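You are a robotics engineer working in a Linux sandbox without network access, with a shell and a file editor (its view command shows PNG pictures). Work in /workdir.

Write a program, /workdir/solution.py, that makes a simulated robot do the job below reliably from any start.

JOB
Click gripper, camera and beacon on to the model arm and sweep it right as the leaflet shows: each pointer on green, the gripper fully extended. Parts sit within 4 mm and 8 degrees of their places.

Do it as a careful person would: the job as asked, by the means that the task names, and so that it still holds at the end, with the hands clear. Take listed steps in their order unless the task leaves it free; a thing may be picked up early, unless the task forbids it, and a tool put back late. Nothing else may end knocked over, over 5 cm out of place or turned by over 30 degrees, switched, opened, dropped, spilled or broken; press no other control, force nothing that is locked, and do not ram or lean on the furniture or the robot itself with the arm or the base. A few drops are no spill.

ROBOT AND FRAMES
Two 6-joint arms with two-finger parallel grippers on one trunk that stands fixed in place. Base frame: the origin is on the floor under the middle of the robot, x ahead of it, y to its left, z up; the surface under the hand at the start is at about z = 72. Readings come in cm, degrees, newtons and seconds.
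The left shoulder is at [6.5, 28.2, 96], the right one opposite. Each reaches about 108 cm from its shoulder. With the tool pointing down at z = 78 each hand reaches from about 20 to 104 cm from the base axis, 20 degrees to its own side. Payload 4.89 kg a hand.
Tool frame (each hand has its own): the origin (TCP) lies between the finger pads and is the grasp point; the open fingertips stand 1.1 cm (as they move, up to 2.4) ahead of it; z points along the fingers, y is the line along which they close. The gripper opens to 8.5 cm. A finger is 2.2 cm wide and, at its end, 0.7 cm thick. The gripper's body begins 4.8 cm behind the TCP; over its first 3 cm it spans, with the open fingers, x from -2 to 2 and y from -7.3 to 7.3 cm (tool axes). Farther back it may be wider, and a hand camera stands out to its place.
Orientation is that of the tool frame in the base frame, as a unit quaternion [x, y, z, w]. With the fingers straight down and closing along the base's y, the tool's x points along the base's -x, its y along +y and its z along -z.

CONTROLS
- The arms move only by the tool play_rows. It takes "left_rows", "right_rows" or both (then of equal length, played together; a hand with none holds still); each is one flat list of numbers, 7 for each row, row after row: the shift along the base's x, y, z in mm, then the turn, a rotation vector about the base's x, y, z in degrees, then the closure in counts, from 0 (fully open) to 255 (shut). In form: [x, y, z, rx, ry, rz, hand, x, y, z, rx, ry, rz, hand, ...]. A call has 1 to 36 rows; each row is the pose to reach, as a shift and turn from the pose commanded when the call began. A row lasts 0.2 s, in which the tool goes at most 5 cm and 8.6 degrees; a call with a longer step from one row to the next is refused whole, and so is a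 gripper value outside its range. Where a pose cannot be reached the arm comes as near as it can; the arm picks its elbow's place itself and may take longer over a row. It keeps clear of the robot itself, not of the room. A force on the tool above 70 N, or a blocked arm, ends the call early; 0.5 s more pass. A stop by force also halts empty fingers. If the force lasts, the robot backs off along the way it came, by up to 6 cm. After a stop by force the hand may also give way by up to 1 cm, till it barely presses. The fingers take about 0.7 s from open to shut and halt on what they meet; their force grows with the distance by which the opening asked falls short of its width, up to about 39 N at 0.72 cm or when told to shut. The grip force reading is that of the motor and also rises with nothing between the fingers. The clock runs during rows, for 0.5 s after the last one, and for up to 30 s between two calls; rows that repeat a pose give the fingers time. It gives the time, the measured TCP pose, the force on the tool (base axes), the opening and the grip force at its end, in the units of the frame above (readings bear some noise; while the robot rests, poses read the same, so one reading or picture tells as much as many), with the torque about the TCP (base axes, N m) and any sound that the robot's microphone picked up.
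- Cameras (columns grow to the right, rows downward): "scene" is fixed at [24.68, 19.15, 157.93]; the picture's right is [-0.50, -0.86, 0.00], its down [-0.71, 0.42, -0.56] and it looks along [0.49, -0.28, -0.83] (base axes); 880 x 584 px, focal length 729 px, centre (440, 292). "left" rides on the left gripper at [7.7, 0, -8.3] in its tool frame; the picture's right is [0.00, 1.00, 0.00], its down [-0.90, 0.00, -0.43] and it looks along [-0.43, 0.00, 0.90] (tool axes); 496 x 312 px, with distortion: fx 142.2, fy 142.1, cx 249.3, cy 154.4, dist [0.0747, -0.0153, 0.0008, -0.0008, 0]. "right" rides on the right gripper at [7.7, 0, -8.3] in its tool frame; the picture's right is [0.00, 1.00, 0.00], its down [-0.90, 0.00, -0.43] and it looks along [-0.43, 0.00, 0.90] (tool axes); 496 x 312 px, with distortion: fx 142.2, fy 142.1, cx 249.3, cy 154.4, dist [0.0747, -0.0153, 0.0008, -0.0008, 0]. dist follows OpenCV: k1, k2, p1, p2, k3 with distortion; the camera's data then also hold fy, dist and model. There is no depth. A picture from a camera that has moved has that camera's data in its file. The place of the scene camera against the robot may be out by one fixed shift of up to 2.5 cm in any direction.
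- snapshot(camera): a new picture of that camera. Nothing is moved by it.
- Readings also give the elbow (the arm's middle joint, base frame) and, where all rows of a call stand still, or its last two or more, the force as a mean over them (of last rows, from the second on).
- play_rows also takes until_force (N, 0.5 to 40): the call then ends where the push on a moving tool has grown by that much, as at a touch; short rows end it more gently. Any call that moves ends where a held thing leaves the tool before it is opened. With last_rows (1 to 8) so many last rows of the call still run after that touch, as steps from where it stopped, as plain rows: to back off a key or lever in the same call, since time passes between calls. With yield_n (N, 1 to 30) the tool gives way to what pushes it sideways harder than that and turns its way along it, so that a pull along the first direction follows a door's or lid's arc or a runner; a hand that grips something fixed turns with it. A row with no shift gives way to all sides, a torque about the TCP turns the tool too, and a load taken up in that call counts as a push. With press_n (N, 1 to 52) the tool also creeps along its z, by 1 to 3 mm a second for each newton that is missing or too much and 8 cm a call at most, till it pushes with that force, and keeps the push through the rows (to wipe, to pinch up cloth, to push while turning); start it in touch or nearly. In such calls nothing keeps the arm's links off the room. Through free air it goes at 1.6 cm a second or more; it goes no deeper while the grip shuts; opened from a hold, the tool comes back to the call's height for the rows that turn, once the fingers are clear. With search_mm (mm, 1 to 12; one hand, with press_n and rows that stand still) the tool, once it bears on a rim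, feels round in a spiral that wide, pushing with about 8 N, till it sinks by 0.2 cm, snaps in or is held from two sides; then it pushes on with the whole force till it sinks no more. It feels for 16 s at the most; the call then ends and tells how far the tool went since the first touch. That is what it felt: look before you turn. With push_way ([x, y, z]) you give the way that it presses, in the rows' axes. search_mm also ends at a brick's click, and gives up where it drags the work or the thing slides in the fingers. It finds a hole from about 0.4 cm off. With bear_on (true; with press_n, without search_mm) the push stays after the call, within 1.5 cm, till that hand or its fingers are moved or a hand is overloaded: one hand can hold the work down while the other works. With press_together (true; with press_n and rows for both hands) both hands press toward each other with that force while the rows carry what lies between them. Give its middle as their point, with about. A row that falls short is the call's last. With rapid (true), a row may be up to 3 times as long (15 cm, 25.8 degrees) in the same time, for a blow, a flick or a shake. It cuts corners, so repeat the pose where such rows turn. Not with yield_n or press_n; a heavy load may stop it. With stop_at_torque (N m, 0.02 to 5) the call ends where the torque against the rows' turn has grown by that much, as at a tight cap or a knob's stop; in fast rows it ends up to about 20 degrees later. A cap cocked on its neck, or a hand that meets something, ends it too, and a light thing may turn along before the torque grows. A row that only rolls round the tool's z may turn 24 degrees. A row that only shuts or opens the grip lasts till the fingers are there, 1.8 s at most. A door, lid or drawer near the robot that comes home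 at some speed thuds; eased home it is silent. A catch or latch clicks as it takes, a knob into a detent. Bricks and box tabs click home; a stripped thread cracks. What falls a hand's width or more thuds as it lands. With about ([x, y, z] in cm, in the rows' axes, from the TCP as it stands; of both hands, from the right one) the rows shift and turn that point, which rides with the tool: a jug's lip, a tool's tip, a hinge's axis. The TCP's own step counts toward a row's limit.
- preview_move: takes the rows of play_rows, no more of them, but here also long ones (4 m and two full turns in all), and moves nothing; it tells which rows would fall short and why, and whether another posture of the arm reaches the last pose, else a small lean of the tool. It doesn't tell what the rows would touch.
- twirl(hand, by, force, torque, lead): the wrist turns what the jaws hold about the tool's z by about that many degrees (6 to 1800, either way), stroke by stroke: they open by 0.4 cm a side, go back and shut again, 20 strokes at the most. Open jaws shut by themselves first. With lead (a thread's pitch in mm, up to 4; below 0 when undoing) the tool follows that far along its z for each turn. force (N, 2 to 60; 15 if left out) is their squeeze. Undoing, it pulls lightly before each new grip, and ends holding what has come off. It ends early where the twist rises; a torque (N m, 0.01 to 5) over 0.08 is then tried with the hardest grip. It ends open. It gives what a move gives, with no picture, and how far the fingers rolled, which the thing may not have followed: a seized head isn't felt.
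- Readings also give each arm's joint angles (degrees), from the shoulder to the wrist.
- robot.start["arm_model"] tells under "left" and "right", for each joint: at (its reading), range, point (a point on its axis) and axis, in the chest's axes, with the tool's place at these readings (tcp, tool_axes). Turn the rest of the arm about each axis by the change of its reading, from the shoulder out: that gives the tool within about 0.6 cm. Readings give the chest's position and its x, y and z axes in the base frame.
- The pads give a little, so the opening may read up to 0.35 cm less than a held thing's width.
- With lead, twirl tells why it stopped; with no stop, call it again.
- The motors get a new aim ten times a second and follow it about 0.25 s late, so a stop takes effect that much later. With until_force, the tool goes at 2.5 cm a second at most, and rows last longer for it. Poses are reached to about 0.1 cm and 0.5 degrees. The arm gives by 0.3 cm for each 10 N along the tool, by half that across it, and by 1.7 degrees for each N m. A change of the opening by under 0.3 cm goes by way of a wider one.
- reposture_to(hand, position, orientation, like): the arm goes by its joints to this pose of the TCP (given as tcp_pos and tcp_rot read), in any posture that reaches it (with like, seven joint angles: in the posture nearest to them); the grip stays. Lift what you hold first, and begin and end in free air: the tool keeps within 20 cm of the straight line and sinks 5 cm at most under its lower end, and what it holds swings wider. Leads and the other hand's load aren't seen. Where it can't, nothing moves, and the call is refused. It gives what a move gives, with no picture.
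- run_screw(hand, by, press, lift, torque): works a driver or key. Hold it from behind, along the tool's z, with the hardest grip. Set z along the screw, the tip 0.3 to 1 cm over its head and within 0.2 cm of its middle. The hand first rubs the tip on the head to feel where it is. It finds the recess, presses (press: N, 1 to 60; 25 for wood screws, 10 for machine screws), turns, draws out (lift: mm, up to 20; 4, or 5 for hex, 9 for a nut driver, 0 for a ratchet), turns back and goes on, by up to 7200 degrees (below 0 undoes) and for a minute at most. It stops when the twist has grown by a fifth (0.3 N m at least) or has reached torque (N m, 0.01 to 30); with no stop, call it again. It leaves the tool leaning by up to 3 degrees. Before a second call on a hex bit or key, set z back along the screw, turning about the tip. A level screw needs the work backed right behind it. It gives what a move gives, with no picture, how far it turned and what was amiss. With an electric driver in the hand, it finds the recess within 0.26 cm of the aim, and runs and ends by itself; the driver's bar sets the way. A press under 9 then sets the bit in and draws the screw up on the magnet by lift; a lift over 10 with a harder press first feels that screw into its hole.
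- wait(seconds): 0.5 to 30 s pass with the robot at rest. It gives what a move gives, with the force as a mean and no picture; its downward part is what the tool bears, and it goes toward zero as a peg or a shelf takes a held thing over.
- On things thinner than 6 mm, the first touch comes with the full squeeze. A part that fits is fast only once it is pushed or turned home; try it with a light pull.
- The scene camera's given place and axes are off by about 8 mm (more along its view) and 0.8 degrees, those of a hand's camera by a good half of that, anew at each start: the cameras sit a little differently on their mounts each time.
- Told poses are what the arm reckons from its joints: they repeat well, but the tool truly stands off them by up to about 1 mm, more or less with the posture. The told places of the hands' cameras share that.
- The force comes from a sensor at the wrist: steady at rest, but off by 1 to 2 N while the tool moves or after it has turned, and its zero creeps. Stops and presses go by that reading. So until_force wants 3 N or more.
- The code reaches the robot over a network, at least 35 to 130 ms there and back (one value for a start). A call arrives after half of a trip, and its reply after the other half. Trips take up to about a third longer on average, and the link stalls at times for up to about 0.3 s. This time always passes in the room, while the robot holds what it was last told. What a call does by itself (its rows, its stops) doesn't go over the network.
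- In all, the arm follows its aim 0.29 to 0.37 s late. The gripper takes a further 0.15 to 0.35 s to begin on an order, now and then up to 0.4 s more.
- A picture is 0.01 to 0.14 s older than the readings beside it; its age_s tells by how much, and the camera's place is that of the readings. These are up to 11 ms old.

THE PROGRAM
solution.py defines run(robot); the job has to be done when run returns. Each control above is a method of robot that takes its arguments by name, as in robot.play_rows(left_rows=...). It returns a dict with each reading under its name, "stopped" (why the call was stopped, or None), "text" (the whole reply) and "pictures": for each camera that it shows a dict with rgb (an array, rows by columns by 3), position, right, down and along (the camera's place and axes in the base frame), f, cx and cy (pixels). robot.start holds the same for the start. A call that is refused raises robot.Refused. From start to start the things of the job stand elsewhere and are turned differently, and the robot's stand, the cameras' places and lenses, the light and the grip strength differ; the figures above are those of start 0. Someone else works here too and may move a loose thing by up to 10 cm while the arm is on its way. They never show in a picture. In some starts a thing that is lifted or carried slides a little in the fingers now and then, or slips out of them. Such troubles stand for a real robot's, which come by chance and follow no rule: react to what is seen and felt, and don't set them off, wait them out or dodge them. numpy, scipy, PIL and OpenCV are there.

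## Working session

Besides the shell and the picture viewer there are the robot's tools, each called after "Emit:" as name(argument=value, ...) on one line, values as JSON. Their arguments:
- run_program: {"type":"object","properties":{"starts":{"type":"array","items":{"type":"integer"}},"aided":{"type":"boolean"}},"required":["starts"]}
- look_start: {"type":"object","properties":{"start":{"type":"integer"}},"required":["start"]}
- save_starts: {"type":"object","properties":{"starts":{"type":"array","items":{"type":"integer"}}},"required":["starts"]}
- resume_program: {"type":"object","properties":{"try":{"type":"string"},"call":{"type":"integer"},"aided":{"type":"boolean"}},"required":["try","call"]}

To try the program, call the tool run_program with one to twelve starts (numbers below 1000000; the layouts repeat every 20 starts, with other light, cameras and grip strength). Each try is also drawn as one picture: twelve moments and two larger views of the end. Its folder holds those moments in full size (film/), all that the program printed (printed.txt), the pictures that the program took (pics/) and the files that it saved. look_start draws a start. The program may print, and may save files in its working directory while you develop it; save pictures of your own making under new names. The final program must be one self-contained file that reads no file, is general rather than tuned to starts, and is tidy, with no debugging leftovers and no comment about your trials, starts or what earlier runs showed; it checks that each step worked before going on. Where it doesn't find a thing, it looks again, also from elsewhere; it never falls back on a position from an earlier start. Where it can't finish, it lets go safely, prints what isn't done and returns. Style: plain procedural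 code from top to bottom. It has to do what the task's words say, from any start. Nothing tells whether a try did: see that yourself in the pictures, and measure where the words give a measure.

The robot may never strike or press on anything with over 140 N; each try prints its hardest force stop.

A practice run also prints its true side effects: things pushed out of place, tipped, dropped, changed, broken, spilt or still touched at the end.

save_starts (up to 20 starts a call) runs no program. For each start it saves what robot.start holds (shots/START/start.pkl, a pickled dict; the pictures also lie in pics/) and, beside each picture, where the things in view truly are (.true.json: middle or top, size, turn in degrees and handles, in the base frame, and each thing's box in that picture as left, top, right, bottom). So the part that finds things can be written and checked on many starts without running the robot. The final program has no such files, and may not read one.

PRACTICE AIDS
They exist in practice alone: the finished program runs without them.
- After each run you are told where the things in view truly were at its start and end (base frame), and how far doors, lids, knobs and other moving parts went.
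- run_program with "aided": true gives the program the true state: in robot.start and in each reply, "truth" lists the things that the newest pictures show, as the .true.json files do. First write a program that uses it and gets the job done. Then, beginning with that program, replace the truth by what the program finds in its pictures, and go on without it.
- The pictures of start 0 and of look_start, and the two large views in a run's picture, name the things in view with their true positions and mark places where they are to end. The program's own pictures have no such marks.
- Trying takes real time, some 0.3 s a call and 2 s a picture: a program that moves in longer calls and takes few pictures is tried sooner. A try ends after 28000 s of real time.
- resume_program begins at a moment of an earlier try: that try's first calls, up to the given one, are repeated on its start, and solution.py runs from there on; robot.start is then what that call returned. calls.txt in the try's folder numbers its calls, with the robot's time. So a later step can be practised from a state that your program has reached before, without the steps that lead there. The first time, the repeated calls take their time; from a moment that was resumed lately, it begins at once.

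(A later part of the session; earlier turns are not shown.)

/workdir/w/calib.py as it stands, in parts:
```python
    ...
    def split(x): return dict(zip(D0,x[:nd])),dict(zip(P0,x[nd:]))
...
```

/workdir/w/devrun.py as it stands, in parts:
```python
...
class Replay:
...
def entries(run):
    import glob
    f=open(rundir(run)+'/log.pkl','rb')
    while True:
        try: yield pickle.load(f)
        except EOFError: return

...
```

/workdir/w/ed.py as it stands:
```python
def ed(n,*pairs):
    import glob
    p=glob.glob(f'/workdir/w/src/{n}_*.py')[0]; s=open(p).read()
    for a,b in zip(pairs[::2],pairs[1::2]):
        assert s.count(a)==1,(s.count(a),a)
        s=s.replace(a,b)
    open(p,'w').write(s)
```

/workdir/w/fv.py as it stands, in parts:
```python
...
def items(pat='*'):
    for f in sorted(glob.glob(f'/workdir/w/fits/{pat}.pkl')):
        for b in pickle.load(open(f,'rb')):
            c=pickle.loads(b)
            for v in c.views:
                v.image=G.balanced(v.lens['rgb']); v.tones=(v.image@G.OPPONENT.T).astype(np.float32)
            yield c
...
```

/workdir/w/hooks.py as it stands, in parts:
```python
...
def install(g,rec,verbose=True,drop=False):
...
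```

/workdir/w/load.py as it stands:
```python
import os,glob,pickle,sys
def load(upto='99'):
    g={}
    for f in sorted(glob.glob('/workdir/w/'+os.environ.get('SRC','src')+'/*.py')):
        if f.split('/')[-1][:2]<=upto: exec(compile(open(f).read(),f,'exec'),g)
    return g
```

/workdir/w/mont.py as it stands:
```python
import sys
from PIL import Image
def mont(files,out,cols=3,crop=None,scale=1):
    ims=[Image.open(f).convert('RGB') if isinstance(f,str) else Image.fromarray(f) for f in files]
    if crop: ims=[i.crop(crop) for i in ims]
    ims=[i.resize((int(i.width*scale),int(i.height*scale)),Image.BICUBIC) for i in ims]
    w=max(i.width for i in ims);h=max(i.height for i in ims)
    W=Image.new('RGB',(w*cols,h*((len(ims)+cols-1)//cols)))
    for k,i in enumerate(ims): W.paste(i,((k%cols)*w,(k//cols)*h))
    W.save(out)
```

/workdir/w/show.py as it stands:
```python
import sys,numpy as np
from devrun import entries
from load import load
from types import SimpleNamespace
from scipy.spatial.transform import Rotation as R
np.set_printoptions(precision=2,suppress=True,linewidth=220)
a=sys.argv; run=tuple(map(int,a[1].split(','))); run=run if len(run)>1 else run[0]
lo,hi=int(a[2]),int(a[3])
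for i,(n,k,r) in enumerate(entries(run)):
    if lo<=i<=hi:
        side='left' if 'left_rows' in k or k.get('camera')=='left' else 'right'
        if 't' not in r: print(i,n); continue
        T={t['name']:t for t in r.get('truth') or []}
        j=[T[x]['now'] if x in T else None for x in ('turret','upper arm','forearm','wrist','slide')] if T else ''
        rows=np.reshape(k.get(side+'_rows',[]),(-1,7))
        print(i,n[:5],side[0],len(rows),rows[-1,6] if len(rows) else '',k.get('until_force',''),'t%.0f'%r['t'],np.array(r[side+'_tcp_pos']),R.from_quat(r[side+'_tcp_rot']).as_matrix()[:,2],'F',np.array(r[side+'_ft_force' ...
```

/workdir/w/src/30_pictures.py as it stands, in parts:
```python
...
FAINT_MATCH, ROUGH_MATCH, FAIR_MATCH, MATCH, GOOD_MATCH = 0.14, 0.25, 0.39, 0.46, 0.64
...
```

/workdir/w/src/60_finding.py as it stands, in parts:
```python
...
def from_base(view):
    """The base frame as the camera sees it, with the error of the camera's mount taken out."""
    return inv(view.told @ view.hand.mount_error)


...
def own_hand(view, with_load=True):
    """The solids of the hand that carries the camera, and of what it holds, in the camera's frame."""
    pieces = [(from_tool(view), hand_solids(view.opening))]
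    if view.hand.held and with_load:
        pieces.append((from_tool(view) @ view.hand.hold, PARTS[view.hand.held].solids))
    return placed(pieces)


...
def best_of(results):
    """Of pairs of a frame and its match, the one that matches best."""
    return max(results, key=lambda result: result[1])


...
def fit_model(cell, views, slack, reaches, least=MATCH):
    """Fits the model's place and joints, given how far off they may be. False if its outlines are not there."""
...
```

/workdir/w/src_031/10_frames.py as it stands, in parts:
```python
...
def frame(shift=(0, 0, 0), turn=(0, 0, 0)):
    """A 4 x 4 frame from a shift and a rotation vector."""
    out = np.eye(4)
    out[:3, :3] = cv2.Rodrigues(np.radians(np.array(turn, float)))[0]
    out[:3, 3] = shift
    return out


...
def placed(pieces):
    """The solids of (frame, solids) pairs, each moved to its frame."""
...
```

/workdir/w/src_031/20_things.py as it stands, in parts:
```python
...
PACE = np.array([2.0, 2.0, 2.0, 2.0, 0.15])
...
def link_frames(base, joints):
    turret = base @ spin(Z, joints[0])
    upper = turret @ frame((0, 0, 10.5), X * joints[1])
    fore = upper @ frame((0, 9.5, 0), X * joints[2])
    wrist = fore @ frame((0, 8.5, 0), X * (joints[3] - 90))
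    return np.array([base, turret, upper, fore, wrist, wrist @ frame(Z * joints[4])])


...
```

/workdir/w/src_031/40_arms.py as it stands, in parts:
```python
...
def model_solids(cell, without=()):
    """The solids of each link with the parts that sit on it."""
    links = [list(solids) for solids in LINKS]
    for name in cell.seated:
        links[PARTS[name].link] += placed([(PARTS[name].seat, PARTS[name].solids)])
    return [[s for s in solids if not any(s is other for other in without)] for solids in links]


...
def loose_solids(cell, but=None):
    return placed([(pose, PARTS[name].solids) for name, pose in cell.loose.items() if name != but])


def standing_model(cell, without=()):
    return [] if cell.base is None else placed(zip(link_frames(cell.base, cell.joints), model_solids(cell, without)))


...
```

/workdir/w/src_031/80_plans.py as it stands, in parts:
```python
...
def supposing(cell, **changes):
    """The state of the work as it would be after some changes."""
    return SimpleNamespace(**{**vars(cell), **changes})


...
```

```bash
cd /workdir/w; python show.py 31,0 86 110 | cut -c1-220; python - <<'E'
from devrun import entries
for i,(n,k,r) in enumerate(entries((31,0))):
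    if 88<=i<=97:
        print(i,n,[ (t['centre'],t['tilt'],t['yaw']) for t in r.get('truth') or [] if t['name']=='model gripper'], r.get('text','')[:260] if i in (92,93) else '')
E
cat sheet.py; ls ../runs/031_start0/pics | sed -n 20,45p
```

```text
86 play_ l 16 118.0  t188 [68.9  14.03 80.74] [ 0.15 -0.   -0.99] F [ 0.5  0.7 -1.2] M [-0.1   0.07 -0.02] 4.6 0.1   [-44.2, -89.9, 0.0, 89.0, 3.0]
87 snapshot
88 play_ l 12 118.0 6 t192 [69.65 14.01 75.8 ] [ 0.14 -0.   -0.99] F [ 0.2 -0.5  0.9] M [0.09 0.01 0.04] 4.6 0.1   [-44.2, -89.9, 0.0, 89.0, 3.0]
89 snapshot
90 play_ l 4 253.0  t194 [69.65 14.01 75.81] [ 0.14 -0.   -0.99] F [ 0.2 -0.3  1.1] M [0.05 0.01 0.03] 2.99 38.9   [-44.2, -89.9, 0.0, 89.0, 3.0]
91 play_ l 9 253.0  t196 [69.62 14.01 79.35] [ 0.14 -0.   -0.99] F [ 0.3 -0.8 -0.2] M [0.13 0.03 0.02] 2.99 38.7   [-44.2, -89.9, 0.0, 89.0, 3.0]
92 play_ l 22 253.0  t201 [84.08  0.04 94.18] [ 0.09 -0.04 -0.99] F [-20.9  21.8   3.4] M [0.97 0.62 0.02] 2.99 38.8   [-45.0, -90.0, 0.0, 90.0, 2.45]
93 play_ l 2 253.0  t203 [85.06 -1.67 94.18] [ 0.15 -0.11 -0.98] F [-1.1 -0.6  0.5] M [ 0.13 -0.08  0.04] 2.99 39.0   [-45.0, -90.0, 0.1, 90.0, 1.94]
94 play_ l 4 253.0  t204 [84.56 -0.87 94.26] [ 0.12 -0.08 -0.99] F [-0.5 -1.2  1.4] M [ 0.23 -0.02  0.01] 2.99 38.6   [-42.3, -90.0, 0.1, 90.0, 1.94]
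95 snapshot
96 play_ l 5 253.0  t206 [84.25 -0.36 93.16] [ 0.12 -0.09 -0.99] F [-1.1 -1.6  4.1] M [ 0.17 -0.09  0.01] 2.99 38.8   [-40.8, -90.0, -0.0, 89.9, 0.86]
97 snapshot
98 play_ l 4 253.0  t208 [84.01 -0.04 92.69] [ 0.12 -0.09 -0.99] F [-1.1 -1.4  3.6] M [ 0.15 -0.1   0.06] 2.99 39.1   [-40.0, -90.0, -0.0, 89.9, 0.41]
99 play_ l 3 253.0  t209 [84.01  0.02 92.51] [ 0.12 -0.09 -0.99] F [-0.8 -1.4  3.4] M [ 0.16 -0.02  0.03] 2.99 38.6   [-40.0, -90.0, -0.0, 89.9, 0.24]
100 play_ l 3 253.0  t210 [84.03  0.03 92.35] [ 0.12 -0.09 -0.99] F [-0.5 -0.8  3.7] M [0.14 0.   0.02] 2.99 39.0   [-40.0, -90.0, -0.0, 89.9, 0.08]
101 play_ l 3 253.0  t212 [83.99  0.   92.27] [ 0.12 -0.1  -0.99] F [-0.7 -0.8  5. ] M [ 0.14 -0.01  0.02] 2.99 38.5   [-40.0, -90.0, -0.0, 89.9, -0.0]
102 play_ l 2 253.0  t213 [83.99 -0.01 92.26] [ 0.12 -0.1  -0.99] F [-1.  -0.8  6. ] M [ 0.15 -0.05  0.02] 2.99 38.6   [-40.0, -90.0, -0.0, 89.9, -0.0]
103 play_ l 2 253.0  t214 [83.99 -0.02 92.25] [ 0.12 -0.1  -0.99] F [-1.1 -0.8  7.7] M [ 0.16 -0.05  0.01] 2.99 38.8   [-40.0, -90.0, -0.0, 90.0, -0.0]
104 play_ l 2 253.0  t215 [84.   -0.04 92.25] [ 0.12 -0.1  -0.99] F [-1.4 -0.7  9.1] M [ 0.16 -0.08  0.01] 2.99 38.5   [-40.0, -90.0, -0.0, 90.0, -0.0]
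105 play_ l 2 253.0  t216 [84.   -0.05 92.25] [ 0.12 -0.1  -0.99] F [-1.2 -0.8  9.1] M [ 0.13 -0.07  0.01] 2.99 38.7   [-40.0, -90.0, -0.0, 90.0, -0.0]
106 play_ l 6 253.0  t218 [84.01 -0.   93.12] [ 0.12 -0.09 -0.99] F [-0.8 -1.1  0. ] M [ 0.18 -0.03  0.03] 2.99 38.8   [-40.0, -90.0, -0.0, 90.0, -0.0]
107 play_ l 2 253.0  t219 [83.99 -0.02 92.91] [ 0.12 -0.09 -0.99] F [-1.  -0.7  0.7] M [ 0.14 -0.08  0.02] 2.99 39.3   [-40.0, -90.0, -0.0, 90.0, -0.0]
108 snapshot
109 play_ l 4 253.0  t221 [83.87  0.17 92.56] [ 0.12 -0.09 -0.99] F [-1.  -0.7  0.4] M [ 0.15 -0.07  0.03] 2.99 38.8   [-40.0, -90.0, -0.0, 90.0, -0.0]
110 play_ l 4 253.0  t222 [83.86  0.16 92.31] [ 0.12 -0.09 -0.99] F [-0.9 -0.5  2.2] M [ 0.1  -0.09  0.04] 2.99 38.5   [-40.0, -90.0, -0.0, 90.0, -0.0]
88 play_rows [([70.0, 14.0, 74.2], 0, 0.0)] 
89 snapshot [([70.0, 14.0, 74.2], 0, 0.0)] 
90 play_rows [([70.0, 14.0, 74.2], 0, 0.0)] 
91 play_rows [([70.0, 14.0, 77.7], 0, 0.0)] 
92 play_rows [([84.3, -0.1, 92.6], 6, -44.0)] t: 201.3
left_tcp_pos: [84.08, 0.04, 94.18]
left_tcp_rot: [0.377, 0.925, -0.003, 0.052]
left_ft_force: [-20.9, 21.8, 3.4]
left_moment: [0.97, 0.62, 0.02]
left_opening: 2.99
left_finger_force: 38.8
left_joint angles: [19.4, 58.0, 0.0, 34.1, 98.0, 89.3, -25.0]
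l
93 play_rows [([85.3, -1.8, 92.5], 29, -44.0)] t: 202.6
left_tcp_pos: [85.06, -1.67, 94.18]
left_tcp_rot: [0.38, 0.92, -0.023, 0.09]
left_ft_force: [-1.1, -0.6, 0.5]
left_moment: [0.13, -0.08, 0.04]
left_opening: 2.99
left_finger_force: 39.0
left_joint angles: [19.5, 57.6, 0.0, 36.2, 104.0, 86.8, -25.0]
le
94 play_rows [([84.8, -0.9, 92.6], 32, -43.0)] 
95 snapshot [([84.8, -0.9, 92.6], 32, -43.0)] 
96 play_rows [([84.4, -0.4, 91.5], 31, -42.0)] 
97 snapshot [([84.4, -0.4, 91.5], 31, -42.0)] 
import sys,glob,os
from PIL import Image,ImageDraw
d=sys.argv[1]; lo,hi=int(sys.argv[2]),int(sys.argv[3]); out=sys.argv[4]; sc=float(sys.argv[5]) if len(sys.argv)>5 else .7
fs=sorted(glob.glob(d+'/pics/*.png'),key=lambda f:int(os.path.basename(f).split('_')[0]))
fs=[f for f in fs if lo<=int(os.path.basename(f).split('_')[0])<=hi and 'scene' not in f]
w,h=int(496*sc),int(312*sc); cols=max(1,1760//w)
W=Image.new('RGB',(w*cols,h*((len(fs)+cols-1)//cols)))
for k,f in enumerate(fs):
    i=Image.open(f).convert('RGB').resize((w,h),Image.BICUBIC); ImageDraw.Draw(i).text((3,3),os.path.basename(f)[:-4],fill=(255,0,0)); W.paste(i,((k%cols)*w,(k//cols)*h))
W.save(out); print(len(fs))
019_left.png
021_left.json
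021_left.png
024_left.json
024_left.png
026_left.json
026_left.png
031_left.json
031_left.png
034_left.json
034_left.png
037_left.json
037_left.png
040_left.json
040_left.png
042_left.json
042_left.png
045_left.json
045_left.png
047_left.json
047_left.png
053_left.json
053_left.png
056_left.json
056_left.png
061_left.json
```

```bash
cd /workdir/w; cat rp.py; cat > collect.py <<'E'
from rp import *
import hooks,sys,pickle,copy,io,contextlib
run=tuple(map(int,sys.argv[1].split(',')))
g=load('99'); rp=Replay(run,int(sys.argv[2])); hooks.install(g,rp,False)
if run[0]==31:
    import harness; harness.install(g,rp,dict(gripper=2,camera=6,beacon=0))
f0=g['fit_model']; out=open('lm_%d_%d.pkl'%run,'wb')
def tj():
    T=rp.truth
    try: return np.array([T['turret']['now'],T['upper arm']['now']+90,T['forearm']['now'],T['wrist']['now'],T['slide']['now']])
    except KeyError: return None
def fm(cell,views,slack,*a):
    if slack==0.4:
        d=dict(vars(cell)); d['robot']=None; d['overview']=[]; d['reply']=None
        vs=[SimpleNamespace(**{**vars(v),'lens':{k:x for k,x in v.lens.items() if k!='rgb'},'image':None}) for v in views]
        blob=pickle.dumps((SimpleNamespace(**d),vs))
    r=f0(cell,views,slack,*a)
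    if slack==0.4: pickle.dump((rp.n,blob,tj(),cell.joints,cell.base,r),out)
    return r
g['fit_model']=fm
try:
    with contextlib.redirect_stdout(io.StringIO()): g['run'](rp)
except End as e: print(e)
print(run,rp.n)
E
export OMP_NUM_THREADS=1 OPENBLAS_NUM_THREADS=1
(for s in 200 201 202 203 204 206; do SRC=src_028 python collect.py 28,$s 400; done) &
(SRC=src_031 python collect.py 31,0 400; SRC=src_031 python collect.py 31,5 300; SRC=src_031 python collect.py 31,10 300; SRC=src_031 python collect.py 31,6 105;  for s in 207 208 209; do SRC=src_028 python collect.py 28,$s 400; done) ; wait; ls -la lm_*; df -h /workdir | tail -1
```

```text
from load import load
from devrun import *
from types import SimpleNamespace
from mont import mont
import cv2
np.set_printoptions(precision=2,suppress=True,linewidth=200)
def overlay(G,v,solids,n,k=3,box=None,reach=2,centre=None):
    e=G.find_edges(v,solids,n,reach)
    im=np.clip(v.image*200,0,255).astype(np.uint8); im=cv2.resize(im,None,fx=k,fy=k,interpolation=cv2.INTER_CUBIC)
    if e is not None:
        for q in G.pixels_of(v,e.points): cv2.circle(im,tuple(int(c*k) for c in q),0,(255,255,0),-1)
        for q,w,o in zip(e.pixels,e.weight,e.offset): cv2.circle(im,tuple(int(c*k) for c in q),1 if k>3 else 0,(255,0,255) if w>.3 and abs(o)<.7 else (0,200,255) if w<=.3 else (255,0,0),-1)
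    if box:
        c=centre if centre is not None else np.median(e.pixels,0) if e is not None else (248,156)
        c=np.clip(np.array(c).astype(int),(box//2,box//2),(496-box//2,312-box//2)); im=im[(c[1]-box//2)*k:(c[1]+box//2)*k,(c[0]-box//2)*k:(c[0]+box//2)*k]
    return im
def watch(g,keep):
    fit0=g['fit']
    def fit(views,bodies,frames_at,backdrops,spread,reaches):
        r=fit0(views,bodies,frames_at,backdrops,spread,reaches)
        keep.append(SimpleNamespace(views=views,n=sum(map(len,bodies)),change=r[0],match=r[1],solids=[g['placed'](zip(frames_at(r[0],v),bodies))+b for v,b in zip(views,backdrops)]))
        return r
    g['fit']=fit
diverged at 401: play_rows vs play_rows
(31, 0) 401
diverged at 301: play_rows vs play_rows
(31, 5) 301
diverged at 301: play_rows vs play_rows
(31, 10) 301
diverged at 106: play_rows vs play_rows
(31, 6) 106
-rw-r--r-- 1 agent agent 57656894 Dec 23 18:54 lm_31_0.pkl
-rw-r--r-- 1 agent agent 24181613 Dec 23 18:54 lm_31_10.pkl
-rw-r--r-- 1 agent agent 57662989 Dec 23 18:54 lm_31_5.pkl
-rw-r--r-- 1 agent agent 14880293 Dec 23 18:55 lm_31_6.pkl
/dev/vda        252G   15G   67G  19% /Traceback (most recent call last):
  File "/workdir/w/collect.py", line 4, in <module>
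    g=load('99'); rp=Replay(run,int(sys.argv[2])); hooks.install(g,rp,False)
                     ~~~~~~^^^^^^^^^^^^^^^^^^^^^^
  File "/workdir/w/devrun.py", line 24, in __init__
    s.f=open(s.dir+'/log.pkl','rb'); s.start=pickle.load(s.f)[2]; s.truth={}; s.n=0; s.stop=stop; s.note(s.start)
        ~~~~^^^^^^^^^^^^^^^^^^^^^^^
FileNotFoundError: [Errno 2] No such file or directory: '/workdir/runs/028_start200/log.pkl'
Traceback (most recent call last):
  File "/workdir/w/collect.py", line 4, in <module>
    g=load('99'); rp=Replay(run,int(sys.argv[2])); hooks.install(g,rp,False)
                     ~~~~~~^^^^^^^^^^^^^^^^^^^^^^
  File "/workdir/w/devrun.py", line 24, in __init__
    s.f=open(s.dir+'/log.pkl','rb'); s.start=pickle.load(s.f)[2]; s.truth={}; s.n=0; s.stop=stop; s.note(s.start)
        ~~~~^^^^^^^^^^^^^^^^^^^^^^^
FileNotFoundError: [Errno 2] No such file or directory: '/workdir/runs/028_start201/log.pkl'
Traceback (most recent call last):
  File "/workdir/w/collect.py", line 4, in <module>
    g=load('99'); rp=Replay(run,int(sys.argv[2])); hooks.install(g,rp,False)
                     ~~~~~~^^^^^^^^^^^^^^^^^^^^^^
  File "/workdir/w/devrun.py", line 24, in __init__
    s.f=open(s.dir+'/log.pkl','rb'); s.start=pickle.load(s.f)[2]; s.truth={}; s.n=0; s.stop=stop; s.note(s.start)
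        ~~~~^^^^^^^^^^^^^^^^^^^^^^^
FileNotFoundError: [Errno 2] No such file or directory: '/workdir/runs/028_start202/log.pkl'
Traceback (most recent call last):
  File "/workdir/w/collect.py", line 4, in <module>
    g=load('99'); rp=Replay(run,int(sys.argv[2])); hooks.install(g,rp,False)
                     ~~~~~~^^^^^^^^^^^^^^^^^^^^^^
  File "/workdir/w/devrun.py", line 24, in __init__
    s.f=open(s.dir+'/log.pkl','rb'); s.start=pickle.load(s.f)[2]; s.truth={}; s.n=0; s.stop=stop; s.note(s.start)
        ~~~~^^^^^^^^^^^^^^^^^^^^^^^
FileNotFoundError: [Errno 2] No such file or directory: '/workdir/runs/028_start203/log.pkl'
Traceback (most recent call last):
  File "/workdir/w/collect.py", line 4, in <module>
    g=load('99'); rp=Replay(run,int(sys.argv[2])); hooks.install(g,rp,False)
                     ~~~~~~^^^^^^^^^^^^^^^^^^^^^^
  File "/workdir/w/devrun.py", line 24, in __init__
    s.f=open(s.dir+'/log.pkl','rb'); s.start=pickle.load(s.f)[2]; s.truth={}; s.n=0; s.stop=stop; s.note(s.start)
        ~~~~^^^^^^^^^^^^^^^^^^^^^^^
FileNotFoundError: [Errno 2] No such file or directory: '/workdir/runs/028_start204/log.pkl'
Traceback (most recent call last):
  File "/workdir/w/collect.py", line 4, in <module>
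    g=load('99'); rp=Replay(run,int(sys.argv[2])); hooks.install(g,rp,False)
                     ~~~~~~^^^^^^^^^^^^^^^^^^^^^^
  File "/workdir/w/devrun.py", line 24, in __init__
    s.f=open(s.dir+'/log.pkl','rb'); s.start=pickle.load(s.f)[2]; s.truth={}; s.n=0; s.stop=stop; s.note(s.start)
        ~~~~^^^^^^^^^^^^^^^^^^^^^^^
FileNotFoundError: [Errno 2] No such file or directory: '/workdir/runs/028_start206/log.pkl'
Traceback (most recent call last):
  File "/workdir/w/collect.py", line 4, in <module>
    g=load('99'); rp=Replay(run,int(sys.argv[2])); hooks.install(g,rp,False)
                     ~~~~~~^^^^^^^^^^^^^^^^^^^^^^
  File "/workdir/w/devrun.py", line 24, in __init__
    s.f=open(s.dir+'/log.pkl','rb'); s.start=pickle.load(s.f)[2]; s.truth={}; s.n=0; s.stop=stop; s.note(s.start)
        ~~~~^^^^^^^^^^^^^^^^^^^^^^^
FileNotFoundError: [Errno 2] No such file or directory: '/workdir/runs/028_start207/log.pkl'
Traceback (most recent call last):
  File "/workdir/w/collect.py", line 4, in <module>
    g=load('99'); rp=Replay(run,int(sys.argv[2])); hooks.install(g,rp,False)
                     ~~~~~~^^^^^^^^^^^^^^^^^^^^^^
  File "/workdir/w/devrun.py", line 24, in __init__
    s.f=open(s.dir+'/log.pkl','rb'); s.start=pickle.load(s.f)[2]; s.truth={}; s.n=0; s.stop=stop; s.note(s.start)
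        ~~~~^^^^^^^^^^^^^^^^^^^^^^^
FileNotFoundError: [Errno 2] No such file or directory: '/workdir/runs/028_start208/log.pkl'
Traceback (most recent call last):
  File "/workdir/w/collect.py", line 4, in <module>
    g=load('99'); rp=Replay(run,int(sys.argv[2])); hooks.install(g,rp,False)
                     ~~~~~~^^^^^^^^^^^^^^^^^^^^^^
  File "/workdir/w/devrun.py", line 24, in __init__
    s.f=open(s.dir+'/log.pkl','rb'); s.start=pickle.load(s.f)[2]; s.truth={}; s.n=0; s.stop=stop; s.note(s.start)
        ~~~~^^^^^^^^^^^^^^^^^^^^^^^
FileNotFoundError: [Errno 2] No such file or directory: '/workdir/runs/028_start209/log.pkl'
```

```bash
cd /workdir/w; ls -d ../runs/026* ../runs/027*; export OMP_NUM_THREADS=1 OPENBLAS_NUM_THREADS=1
A=($(ls -d ../runs/026* | sed 's/.*start//')); 
time ( (for s in ${A[@]:0:5}; do SRC=src_026 python collect.py 26,$s 330; done) & (for s in ${A[@]:5:5}; do SRC=src_026 python collect.py 26,$s 330; done); wait ); ls -la lm_*
```

```text
../runs/026_start42
../runs/026_start43
../runs/026_start44
../runs/026_start46
../runs/026_start48
../runs/026_start49
../runs/026_start52
../runs/026_start53
../runs/026_start55
../runs/026_start57
../runs/027_start44
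../runs/027_start50
../runs/027_start54
../runs/027_start56
../runs/027_start59
../runs/027_start61
(26, 42) 259
(26, 49) 259
(26, 43) 256
(26, 52) 284
(26, 44) 260
(26, 53) 277
(26, 46) 258
(26, 55) 262
(26, 48) 292
(26, 57) 277
-rw-r--r-- 1 agent agent 63232370 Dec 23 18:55 lm_26_42.pkl
-rw-r--r-- 1 agent agent 63232363 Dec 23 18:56 lm_26_43.pkl
-rw-r--r-- 1 agent agent 63232366 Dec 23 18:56 lm_26_44.pkl
-rw-r--r-- 1 agent agent 63232356 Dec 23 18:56 lm_26_46.pkl
-rw-r--r-- 1 agent agent 63232395 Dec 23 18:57 lm_26_48.pkl
-rw-r--r-- 1 agent agent 63232368 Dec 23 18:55 lm_26_49.pkl
-rw-r--r-- 1 agent agent 68811358 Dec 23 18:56 lm_26_52.pkl
-rw-r--r-- 1 agent agent 68811337 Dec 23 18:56 lm_26_53.pkl
-rw-r--r-- 1 agent agent 63232350 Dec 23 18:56 lm_26_55.pkl
-rw-r--r-- 1 agent agent 63232396 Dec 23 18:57 lm_26_57.pkl
-rw-r--r-- 1 agent agent 57656894 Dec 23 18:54 lm_31_0.pkl
-rw-r--r-- 1 agent agent 24181613 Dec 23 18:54 lm_31_10.pkl
-rw-r--r-- 1 agent agent 57662989 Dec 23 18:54 lm_31_5.pkl
-rw-r--r-- 1 agent agent 14880293 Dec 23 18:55 lm_31_6.pkl
real	2m2.285s
user	3m57.188s
sys	0m2.557s
```

```bash
cd /workdir/w; cat ed.py; python - <<'E'
from ed import ed
ed('20','''TOLERANCE = np.array([3.2, 3.2, 3.2, 3.2, 0.2])
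''','''TOLERANCE = np.array([3.2, 3.2, 3.2, 3.2, 0.2])
# Settings over the whole range of each joint.
SETTINGS = [range(-45, 1, 9), range(0, 136, 9), range(0, 111, 10), range(-30, 91, 15), range(4)]
''')
ed('60','''def fit_mount(cell, hand, views):''','''def find_joints(cell, views):
    """The joints, from the base outward. Where a link is not in its place, the joints before it are tried all over."""
    joints, links = cell.joints, model_solids(cell)
    for link, free in ((2, [0]), (3, [1]), (4, [2]), (5, [3, 4])):
        def attempt(setting):
            def moved(change):
                return joints + (setting - joints[free] + change) @ np.eye(5)[free]

            def frames_at(change, view):
                return [from_base(view) @ frame(change[:3]) @ link_frames(cell.base, moved(change[3:]))[link]]

            rest = standing_model(supposing(cell, joints=moved(0)), links[link]) + loose_solids(cell)
            change, match = fit(views, [links[link]], frames_at, [own_hand(view) + placed([(from_base(view), rest)]) for view in views],
                                [0.1, 0.1, 0.1, *2 * PACE[free]], (7, 4, 2))
            return moved(change[3:]), match

        found, match = attempt(joints[free])
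        if match < MATCH:
            others = map(attempt, product(*(SETTINGS[index] for index in free)))
            found, match = best_of([(found, max(match, ROUGH_MATCH) + 0.1), *others])
        joints = found
    return joints


def fit_mount(cell, hand, views):''')
E
cat > fj.py <<'E'
from rp import *
import pickle,glob,time,sys
g=load('99'); G=SimpleNamespace(**g); rng=np.random.default_rng(0)
ms=[]
f0=g['fit']
def fit(*a):
    r=f0(*a); ms.append(round(float(r[1]),2)); return r
g['fit']=fit
def cases(f):
    f=open(f,'rb')
    while True:
        try: yield pickle.load(f)
        except EOFError: return
mode=sys.argv[1]
for f in sys.argv[2:]:
    for n,blob,tj,after,base,ok in cases(f):
        cell,views=pickle.loads(blob); true=tj if tj is not None else after
        if mode=='push':
            d=np.zeros(5); k=rng.choice(5,rng.integers(1,3),replace=False); d[k]=(rng.choice([-1,1],5)*rng.uniform(.35,1,5)*[25,30,30,35,3])[k]
            lo,hi=np.array([-45,0,0,-30,0]),np.array([0,135,110,90,3]); j=true+d; j=np.where((j<lo-1)|(j>hi+1),true-d,j).clip(lo,hi); cell.joints=j
        j0=cell.joints.copy(); ms.clear(); t=time.time(); j=G.find_joints(cell,views); t=time.time()-t; m=list(ms)
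        cell.joints=j; r=G.fit_model(cell,views,0.4,(7,5,3,2,1.5)); e=cell.joints-true
        bad=(abs(e)>[1.5,1.5,2,2.5,.25]).any()
        print(f,n,len(views),'d0',j0-true,'d1',j-true,'d2',e,r,ms[-1],m if len(m)<5 else len(m),'%.1fs'%t,'BAD' if bad else '')
E
export OMP_NUM_THREADS=1 OPENBLAS_NUM_THREADS=1; python fj.py none lm_26_42.pkl lm_26_48.pkl lm_31_10.pkl lm_31_0.pkl | cut -c1-200
```

```text
def ed(n,*pairs):
    import glob
    p=glob.glob(f'/workdir/w/src/{n}_*.py')[0]; s=open(p).read()
    for a,b in zip(pairs[::2],pairs[1::2]):
        assert s.count(a)==1,(s.count(a),a)
        s=s.replace(a,b)
    open(p,'w').write(s)
lm_26_42.pkl 63 3 d0 [-0.21 -0.15 -0.15  0.93  0.04] d1 [ 0.37  0.03 -0.09  0.86  0.03] d2 [ 0.    0.   -0.01  0.01 -0.  ] True 0.8 [0.78, 0.82, 0.8, 0.58] 0.2s 
lm_26_42.pkl 92 3 d0 [-0.28 -0.31  0.15  0.24  0.04] d1 [ 0.09  0.24 -0.14  0.43  0.  ] d2 [ 0.01  0.03 -0.03 -0.   -0.  ] True 0.78 [0.73, 0.8, 0.76, 0.72] 0.1s 
lm_26_42.pkl 121 3 d0 [-0.12  0.03 -0.03  0.    0.  ] d1 [-0.21  0.25 -0.03  0.    0.  ] d2 [-0.02  0.01 -0.06  0.    0.  ] True 0.71 52 0.9s 
lm_26_42.pkl 138 3 d0 [ 0.34 -0.17 -0.29 -0.15 -0.05] d1 [-0.46 -0.59  0.53  0.13 -0.  ] d2 [-0.03 -0.06  0.05  0.03  0.  ] True 0.8 [0.8, 0.81, 0.78, 0.71] 0.2s 
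lm_26_42.pkl 156 3 d0 [-0.31 -0.06  0.92 -0.04  0.05] d1 [-0.59  0.26 -0.25 -0.57 -0.01] d2 [-0.01  0.02 -0.04  0.02  0.  ] True 0.77 [0.83, 0.79, 0.76, 0.65] 0.1s 
lm_26_42.pkl 174 3 d0 [ 0.26 -0.14  1.   -4.3  -0.13] d1 [ 0.17 -0.31  2.69 -3.16 -0.25] d2 [-0.   -0.05  0.09 -0.05 -0.  ] True 0.77 [0.84, 0.81, 0.57, 0.58] 0.1s 
lm_26_42.pkl 213 3 d0 [ 1.31  1.87  0.03 -0.2   0.05] d1 [-0.62  0.22 -0.19  0.08 -0.02] d2 [-0.01 -0.02  0.02 -0.   -0.  ] True 0.82 [0.8, 0.86, 0.76, 0.7] 0.1s 
lm_26_42.pkl 233 3 d0 [-0.07 -0.74 -0.17  0.83  0.47] d1 [ 0.18  0.19 -0.85  0.8   0.1 ] d2 [-0.01  0.02 -0.02 -0.03 -0.01] True 0.8 [0.82, 0.88, 0.78, 0.58] 0.1s 
lm_26_42.pkl 237 2 d0 [ 0.21  0.07 -0.11  0.12 -0.11] d1 [ 1.5  -0.35  0.56  0.22 -0.03] d2 [ 0.   -0.03  0.06 -0.04  0.  ] True 0.79 [0.71, 0.75, 0.66, 0.77] 0.1s 
lm_26_42.pkl 241 2 d0 [-0.02  0.08 -0.06 -0.19  0.03] d1 [ 0.84  0.25 -0.41 -0.47 -0.04] d2 [ 0.02  0.01 -0.01 -0.02 -0.  ] True 0.83 [0.71, 0.8, 0.83, 0.64] 0.1s 
lm_26_42.pkl 246 2 d0 [-1.01 -0.    0.    0.    0.  ] d1 [-0.9 -0.   0.   0.   0. ] d2 [-0.01  0.    0.    0.    0.  ] True 0.84 68 1.6s 
lm_26_42.pkl 257 4 d0 [ 0.96 -0.13  0.07  0.29  0.1 ] d1 [ 0.46 -0.04 -0.13  0.5   0.03] d2 [-0.01  0.01 -0.01  0.01 -0.  ] True 0.81 [0.84, 0.87, 0.8, 0.59] 0.2s 
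lm_26_48.pkl 82 3 d0 [-0.7  -0.32 -0.02  0.62  0.07] d1 [ 0.22  0.12 -0.19 -0.02  0.03] d2 [ 0.02  0.07  0.01 -0.08 -0.02] True 0.65 [0.7, 0.76, 0.56, 0.46] 0.2s 
lm_26_48.pkl 124 3 d0 [-1.07 -0.3  -0.28  0.75  0.01] d1 [-2.01 -0.29 -0.28  0.04  0.09] d2 [-0.05 -0.01  0.03 -0.01  0.  ] True 0.64 [0.61, 0.66, 0.6, 0.57] 0.2s 
lm_26_48.pkl 159 3 d0 [ 0.75  0.02  0.66 -2.79  0.13] d1 [ 0.93  0.17  0.03 -0.79  0.03] d2 [ 0.02  0.01 -0.    0.18  0.  ] True 0.65 [0.72, 0.74, 0.71, 0.61] 0.2s 
lm_26_48.pkl 177 3 d0 [ 0.28  0.02  0.07  1.58 -0.14] d1 [-0.93 -0.15 -0.67  1.12  0.11] d2 [-0.01  0.02 -0.04  0.    0.01] True 0.72 [0.77, 0.76, 0.64, 0.64] 0.1s 
lm_26_48.pkl 195 3 d0 [ 0.23  0.21 -0.22  1.17  0.07] d1 [-0.03 -0.01 -0.89  0.4   0.1 ] d2 [-0.01 -0.    0.01 -0.01  0.01] True 0.7 [0.81, 0.73, 0.69, 0.61] 0.1s 
lm_26_48.pkl 211 3 d0 [ 0.05 -0.52  2.19 -5.6  -0.19] d1 [-0.68 -0.55  0.87 -0.43 -0.07] d2 [-0.    0.05 -0.19  0.23  0.01] True 0.76 40 1.9s 
lm_26_48.pkl 249 3 d0 [ 0.79  1.05  0.42 -0.15  0.11] d1 [-0.03  0.35 -0.14 -0.75  0.02] d2 [-0.07  0.01 -0.01 -0.01 -0.  ] True 0.82 [0.84, 0.85, 0.79, 0.59] 0.2s 
lm_26_48.pkl 267 3 d0 [ 0.34 -0.25 -0.64  1.    0.34] d1 [-0.    0.43 -0.92  0.44  0.01] d2 [-0.01  0.01 -0.01 -0.02 -0.01] True 0.84 [0.84, 0.84, 0.83, 0.71] 0.1s 
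lm_26_48.pkl 272 2 d0 [ 0.24 -0.12  0.11 -0.08  0.08] d1 [ 0.65  0.77 -1.03  0.86 -0.06] d2 [ 0.01  0.13 -0.27  0.22 -0.  ] True 0.76 [0.62, 0.8, 0.73, 0.76] 0.1s 
lm_26_48.pkl 276 2 d0 [-0.24  0.09 -0.12  0.11 -0.01] d1 [-0.58  0.11 -0.37 -0.22 -0.01] d2 [-0.01  0.01 -0.02  0.   -0.  ] True 0.85 [0.8, 0.85, 0.84, 0.76] 0.1s 
lm_26_48.pkl 281 2 d0 [ 0.8  -0.13  0.    0.    0.  ] d1 [-0.1  -0.13  0.    0.    0.  ] d2 [-0.03 -0.14  0.    0.    0.  ] True 0.78 68 1.7s 
lm_26_48.pkl 291 4 d0 [-0.83  0.04  0.1   0.    0.01] d1 [-0.09  0.65 -0.49 -0.25  0.  ] d2 [ 0.    0.01 -0.01  0.   -0.  ] True 0.77 [0.83, 0.85, 0.72, 0.58] 0.2s 
lm_31_10.pkl 61 3 d0 [-0.56 -0.39 -0.07  0.57  0.12] d1 [-0.16 -0.35  0.39  0.19  0.1 ] d2 [-0.48 -0.26  0.47 -0.26  0.06] True 0.84 [0.82, 0.85, 0.83, 0.73] 0.1s 
lm_31_10.pkl 78 2 d0 [-17.1   -0.25 -19.47  -0.43   0.07] d1 [-0.92 -0.22  0.5  -0.08 -0.06] d2 [-0.23 -0.2   0.33  0.27 -0.02] True 0.83 16 0.4s 
lm_31_10.pkl 82 2 d0 [-16.37  -0.23 -20.4    1.2    0.13] d1 [-16.5   -0.06  -0.01  -0.01   0.05] d2 [-16.06  -0.27   0.18   0.33   0.02] True 0.76 16 0.4s BAD
lm_31_10.pkl 259 3 d0 [-16.41  -0.12  -1.68  -1.24   0.37] d1 [-15.4    0.     0.11   0.51   0.47] d2 [-15.93   0.18  -0.45   0.57   0.37] True 0.54 40 1.3s BAD
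lm_31_10.pkl 290 3 d0 [-13.7   -0.13  -0.34   0.18   0.22] d1 [-16.02  -0.11   0.3    0.93   0.07] d2 [-15.71   0.03   0.09   0.28   0.06] True 0.75 [0.83, 0.82, 0.79, 0.55] 0.1s BAD
lm_31_0.pkl 61 3 d0 [-0.73 -0.35  0.01  0.48  0.16] d1 [-0.22 -0.16  0.29 -0.6   0.14] d2 [-0.11  0.24 -0.33 -0.39  0.12] True 0.73 [0.75, 0.8, 0.72, 0.59] 0.1s 
lm_31_0.pkl 78 2 d0 [-0.23  0.05 -0.49 -0.31 -2.87] d1 [ -0.25   0.33  -0.45 -10.45  -1.1 ] d2 [-0.06 -0.15  1.05 -6.34 -0.78] True 0.77 40 0.6s BAD
lm_31_0.pkl 165 3 d0 [ 0.56 -0.36 -0.23  0.96 -0.19] d1 [-0.92 -0.01 -0.01  0.87  0.23] d2 [-0.14  0.35 -0.68  0.66  0.28] True 0.6 40 1.4s BAD
lm_31_0.pkl 229 3 d0 [-1.05 -0.02 -1.21  1.68 -0.11] d1 [-0.47 -0.1  -0.07 -0.17  0.12] d2 [-0.01  0.51 -0.8  -0.05  0.11] True 0.7 [0.72, 0.73, 0.68, 0.59] 0.2s 
lm_31_0.pkl 259 3 d0 [-0.2   0.49 -0.41  0.46  0.09] d1 [ 0.62  0.37 -0.49  0.7   0.08] d2 [-0.27 -0.31  0.27 -0.3   0.07] True 0.74 [0.7, 0.82, 0.68, 0.62] 0.2s 
lm_31_0.pkl 269 2 d0 [-0.29 -0.32  0.28 -0.31  0.07] d1 [ 0.04 -0.07  0.87  0.32  0.03] d2 [-0.05 -0.09  0.47  0.56  0.08] True 0.78 [0.79, 0.83, 0.66, 0.62] 0.1s 
lm_31_0.pkl 290 3 d0 [-0.3  -0.35  0.33  0.64  0.07] d1 [-0.26 -0.22  0.9   0.19  0.  ] d2 [-0.04 -0.22  0.88 -0.5  -0.05] True 0.72 [0.81, 0.77, 0.61, 0.62] 0.1s 
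lm_31_0.pkl 338 3 d0 [-5.45 -7.99 -0.19 -0.42 -0.04] d1 [-0.04 -0.3   0.94 -0.51 -0.05] d2 [-0.12 -0.18  0.74 -0.51 -0.08] True 0.78 [0.77, 0.72, 0.67, 0.58] 0.1s 
lm_31_0.pkl 353 3 d0 [-0.55 -0.24  0.35 -0.26 -0.23] d1 [-0.04 -0.2   0.87  0.23 -0.03] d2 [-0.09 -0.31  0.74  0.16  0.06] True 0.72 [0.76, 0.79, 0.68, 0.62] 0.1s 
lm_31_0.pkl 369 3 d0 [-0.64 -0.7   0.67  0.13  0.05] d1 [-0.33  0.09 -0.07  1.17  0.05] d2 [-0.04 -0.07 -0.3   0.98  0.05] True 0.74 [0.79, 0.76, 0.7, 0.57] 0.1s 
lm_31_0.pkl 399 3 d0 [ 0.01  0.1  -0.    0.37  0.06] d1 [ 0.39 -0.16 -0.08  0.15  0.11] d2 [-0.22 -0.32  0.38 -0.52  0.07] True 0.75 [0.72, 0.82, 0.7, 0.6] 0.1s 
```

```bash
cd /workdir/w; export OMP_NUM_THREADS=1 OPENBLAS_NUM_THREADS=1; (python fj.py push lm_26_4*.pkl > o1.txt &  python fj.py push lm_26_5*.pkl > o2.txt; wait); cat o1.txt o2.txt | wc -l; grep -h BAD o1.txt o2.txt | cut -c1-200
```

```text
122
lm_26_42.pkl 121 3 d0 [ 0.    0.04 17.98  0.    0.  ] d1 [-0.2   0.19 17.98  0.    0.  ] d2 [-0.01  0.03 17.93  0.    0.  ] True 0.71 52 0.9s BAD
lm_26_42.pkl 213 3 d0 [-15.32   0.     0.     0.     1.63] d1 [-1.91  0.14 -0.86  1.54  1.38] d2 [-0.03 -0.01 -0.02  0.24  0.96] True 0.72 40 1.5s BAD
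lm_26_42.pkl 246 2 d0 [-0.88  0.    0.   30.96 -1.99] d1 [-0.9   0.    0.   30.96 -1.99] d2 [-0.    0.01  0.   30.96 -1.99] True 0.84 68 1.5s BAD
lm_26_43.pkl 234 2 d0 [  0.     0.    18.21 -32.96   0.  ] d1 [ -0.05  -0.5   15.37 -30.1   -0.75] d2 [  0.23  -3.26  11.58 -12.59  -0.26] True 0.51 22 0.6s BAD
lm_26_43.pkl 243 2 d0 [  0.     0.    22.24 -34.15   0.  ] d1 [ -0.59   0.    22.24 -34.15   0.  ] d2 [ -0.2   -0.1   22.24 -34.15   0.  ] True 0.68 68 1.5s BAD
lm_26_44.pkl 92 3 d0 [  0.03   0.45  20.4  -30.21   0.  ] d1 [ -3.84  -0.08  19.86 -29.67  -0.28] d2 [ -3.84  -0.08  19.86 -29.67  -0.28] False 0.25 58 2.3s BAD
lm_26_44.pkl 179 3 d0 [  0.     0.   -18.44  12.26   0.  ] d1 [ 0.16  0.06 -2.85 11.64  0.22] d2 [ 0.07  0.24 -0.68  7.56  0.01] True 0.66 52 2.1s BAD
lm_26_44.pkl 218 3 d0 [0.   0.   0.   0.   2.92] d1 [-0.59 -0.23 -0.36 -1.12  3.  ] d2 [-0.07  0.03 -0.05 -0.45  2.97] True 0.77 40 1.5s BAD
lm_26_44.pkl 248 2 d0 [-0.47  0.    0.    0.   -1.3 ] d1 [-0.63  0.    0.    0.   -1.3 ] d2 [ 0.02  0.09  0.    0.   -1.3 ] True 0.84 68 1.6s BAD
lm_26_46.pkl 125 3 d0 [  0.29   0.43   0.   -34.82   0.  ] d1 [  0.2   -0.     0.36 -34.82   0.  ] d2 [  0.     0.     0.59 -34.81   0.  ] True 0.78 52 1.0s BAD
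lm_26_46.pkl 246 2 d0 [-0.06  0.   22.81  0.   -2.08] d1 [-0.7   0.   22.81  0.   -2.08] d2 [-0.05 -0.03 22.81  0.   -2.08] True 0.81 68 1.3s BAD
lm_26_48.pkl 124 3 d0 [  0.     0.    26.9  -23.32   0.  ] d1 [ -1.82  -0.43  27.52 -18.71   0.08] d2 [ -1.82  -0.43  27.52 -18.71   0.08] False 0.28 52 2.2s BAD
lm_26_48.pkl 281 2 d0 [  0.   -22.48 -16.82   0.     0.  ] d1 [  0.06 -22.48 -16.82   0.     0.  ] d2 [  0.   -22.13 -16.82   0.     0.  ] True 0.77 68 1.2s BAD
lm_26_49.pkl 246 2 d0 [-1.12  0.    0.   16.45  0.  ] d1 [-1.07  0.    0.   16.45  0.  ] d2 [ 0.04  0.01  0.   16.45  0.  ] True 0.82 68 1.9s BAD
lm_26_49.pkl 257 4 d0 [-21.04   0.     0.   -30.59   0.  ] d1 [ -3.66   0.31   0.03 -32.09  -0.23] d2 [ -0.09   0.13  -0.17 -33.03  -0.39] True 0.49 52 2.5s BAD
lm_26_52.pkl 130 3 d0 [ 0.02  0.36 17.98  0.    0.  ] d1 [ 0.45 -0.07 17.98  0.    0.  ] d2 [-0.   -0.01 18.33  0.    0.  ] True 0.77 52 1.1s BAD
lm_26_52.pkl 270 2 d0 [  0.   -19.13   0.     0.    -2.48] d1 [ -0.66 -19.13   0.     0.    -2.48] d2 [ -0.15 -19.11   0.     0.    -2.48] True 0.81 68 2.1s BAD
lm_26_53.pkl 123 3 d0 [ 0.1  22.08  0.    0.    1.84] d1 [0.44 0.02 0.   0.   1.84] d2 [ 0.01 -0.    0.06  0.    1.84] True 0.72 68 1.5s BAD
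lm_26_53.pkl 255 2 d0 [  0.     0.    22.24 -34.15   0.  ] d1 [  1.76  -0.99  21.98 -35.28  -0.24] d2 [  1.76  -0.99  21.98 -35.28  -0.24] False 0.34 52 1.2s BAD
lm_26_53.pkl 265 2 d0 [  0.     0.   -11.87   0.     0.  ] d1 [  0.31   0.   -11.87   0.     0.  ] d2 [ -0.02  -0.34 -11.87   0.     0.  ] True 0.72 68 1.0s BAD
lm_26_55.pkl 251 2 d0 [ -0.4    0.     0.   -16.78   0.  ] d1 [ -0.34   0.     0.   -16.78   0.  ] d2 [  0.     0.03   0.   -16.78   0.  ] True 0.74 68 1.1s BAD
lm_26_57.pkl 265 2 d0 [ 0.    0.   19.53  0.    0.  ] d1 [ 0.    0.   19.53  0.    0.  ] d2 [-0.01 -0.2  19.53  0.    0.  ] True 0.7 68 1.1s BAD
```

```bash
cd /workdir/w; export OMP_NUM_THREADS=1 OPENBLAS_NUM_THREADS=1; python - <<'E'
from ed import ed
ed('20','range(-30, 91, 15), range(4)]','range(-30, 91, 10), np.linspace(0, 3, 5)]')
ed('60','''        def attempt(setting):
            def moved(change):
                return joints + (setting''','''        marks = [body for body in links[link] if body.colour == "blue" or link == 5]

        def attempt(setting):
            def moved(change):
                return joints + (setting''','''joints=moved(0)), links[link])''','''joints=moved(0)), marks)''','fit(views, [links[link]], frames_at','fit(views, [marks], frames_at')
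E
sed -i "s/^        bad=(abs(e)>\[1.5,1.5,2,2.5,.25\]).any()/        bad=(abs(e)>[1.5,1.5,2,2.5,.25]).any(); L=G.link_frames(cell.base,true)[5,:3,3]; px=[G.pixels_of(v,G.carry(G.from_base(v),L+G.Z*2)) for v in views]; vis=sum(20<p[0]<476 and 20<p[1]<250 for p in px); r=(r,vis)/" fj.py
(python fj.py push lm_26_4*.pkl > o1.txt &  python fj.py push lm_26_5*.pkl > o2.txt; wait); cat o1.txt o2.txt | wc -l; grep -h BAD o1.txt o2.txt | cut -c1-200
```

```text
122
lm_26_42.pkl 121 3 d0 [ 0.    0.04 17.98  0.    0.  ] d1 [-0.48 -0.54 17.98  0.    0.  ] d2 [-0.01  0.01 17.96  0.    0.  ] (np.True_, np.int64(1)) 0.71 81 1.9s BAD
lm_26_42.pkl 213 3 d0 [-15.32   0.     0.     0.     1.63] d1 [-2.63  0.03  0.23 -2.18  1.19] d2 [-0.03 -0.02  0.03  0.09  0.81] (np.True_, np.int64(3)) 0.72 69 4.0s BAD
lm_26_42.pkl 246 2 d0 [-0.88  0.    0.   30.96 -1.99] d1 [-0.38  0.    0.   30.96 -1.99] d2 [ 0.06  0.03  0.   30.96 -1.99] (np.True_, np.int64(0)) 0.84 97 2.5s BAD
lm_26_43.pkl 243 2 d0 [  0.     0.    22.24 -34.15   0.  ] d1 [  0.32   0.    22.24 -34.15   0.  ] d2 [ -0.13  -0.1   22.24 -34.15   0.  ] (np.True_, np.int64(0)) 0.68 97 2.2s BAD
lm_26_44.pkl 124 3 d0 [ 0.25  0.32 29.28 -0.48  0.05] d1 [-0.99 -0.4  32.12 -0.48  0.05] d2 [-0.01  0.01 31.04 -0.48  0.05] (np.True_, np.int64(1)) 0.63 81 3.5s BAD
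lm_26_44.pkl 218 3 d0 [0.   0.   0.   0.   2.92] d1 [-0.86 -0.23  0.38 -2.42  2.97] d2 [-0.08  0.01 -0.03 -0.49  2.94] (np.True_, np.int64(3)) 0.77 69 3.1s BAD
lm_26_44.pkl 248 2 d0 [-0.47  0.    0.    0.   -1.3 ] d1 [-0.63  0.    0.    0.   -1.3 ] d2 [ 0.02  0.09  0.    0.   -1.3 ] (np.True_, np.int64(0)) 0.84 97 2.9s BAD
lm_26_46.pkl 125 3 d0 [  0.29   0.43   0.   -34.82   0.  ] d1 [  0.04   0.22  -0.07 -34.82   0.  ] d2 [  0.     0.01   0.53 -34.83   0.  ] (np.True_, np.int64(1)) 0.78 81 1.5s BAD
lm_26_46.pkl 246 2 d0 [-0.06  0.   22.81  0.   -2.08] d1 [-0.1   0.   22.81  0.   -2.08] d2 [ 0.02 -0.03 22.81  0.   -2.08] (np.True_, np.int64(0)) 0.81 97 1.7s BAD
lm_26_48.pkl 281 2 d0 [  0.   -22.48 -16.82   0.     0.  ] d1 [  0.27 -22.48 -16.82   0.     0.  ] d2 [  0.02 -22.12 -16.82   0.     0.  ] (np.True_, np.int64(0)) 0.77 97 1.3s BAD
lm_26_49.pkl 246 2 d0 [-1.12  0.    0.   16.45  0.  ] d1 [-0.9   0.    0.   16.45  0.  ] d2 [ 0.07  0.01  0.   16.45  0.  ] (np.True_, np.int64(0)) 0.82 97 2.7s BAD
lm_26_52.pkl 130 3 d0 [ 0.02  0.36 17.98  0.    0.  ] d1 [ 0.55 -0.11 17.98  0.    0.  ] d2 [-0.   -0.01 18.33  0.    0.  ] (np.True_, np.int64(1)) 0.77 81 1.8s BAD
lm_26_52.pkl 163 3 d0 [-18.41   0.     0.   -32.5    0.05] d1 [ -5.69   0.97  -0.2  -30.58   0.25] d2 [ -5.69   0.97  -0.2  -30.58   0.25] (np.False_, np.int64(3)) 0.28 97 3.6s BAD
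lm_26_52.pkl 270 2 d0 [  0.   -19.13   0.     0.    -2.48] d1 [  0.33 -19.13   0.     0.    -2.48] d2 [  0.06 -19.11   0.     0.    -2.48] (np.True_, np.int64(0)) 0.81 97 3.0s BAD
lm_26_53.pkl 123 3 d0 [ 0.1  22.08  0.    0.    1.84] d1 [-0.07  0.26  0.    0.    1.84] d2 [ 0.   -0.    0.07  0.    1.84] (np.True_, np.int64(1)) 0.72 97 2.3s BAD
lm_26_53.pkl 265 2 d0 [  0.     0.   -11.87   0.     0.  ] d1 [  0.31   0.   -11.87   0.     0.  ] d2 [ -0.03  -0.35 -11.87   0.     0.  ] (np.True_, np.int64(0)) 0.72 97 1.5s BAD
lm_26_55.pkl 251 2 d0 [ -0.4    0.     0.   -16.78   0.  ] d1 [  0.15   0.     0.   -16.78   0.  ] d2 [  0.02   0.03   0.   -16.78   0.  ] (np.True_, np.int64(0)) 0.74 97 1.6s BAD
lm_26_55.pkl 260 4 d0 [-17.8    0.    21.38   0.     0.  ] d1 [-6.14 -0.41 19.6   0.08 -0.  ] d2 [-6.14 -0.41 19.6   0.08 -0.  ] (np.False_, np.int64(4)) 0.26 81 4.3s BAD
lm_26_57.pkl 265 2 d0 [ 0.    0.   19.53  0.    0.  ] d1 [ 0.26  0.   19.53  0.    0.  ] d2 [-0.   -0.22 19.53  0.    0.  ] (np.True_, np.int64(0)) 0.7 97 1.5s BAD
```

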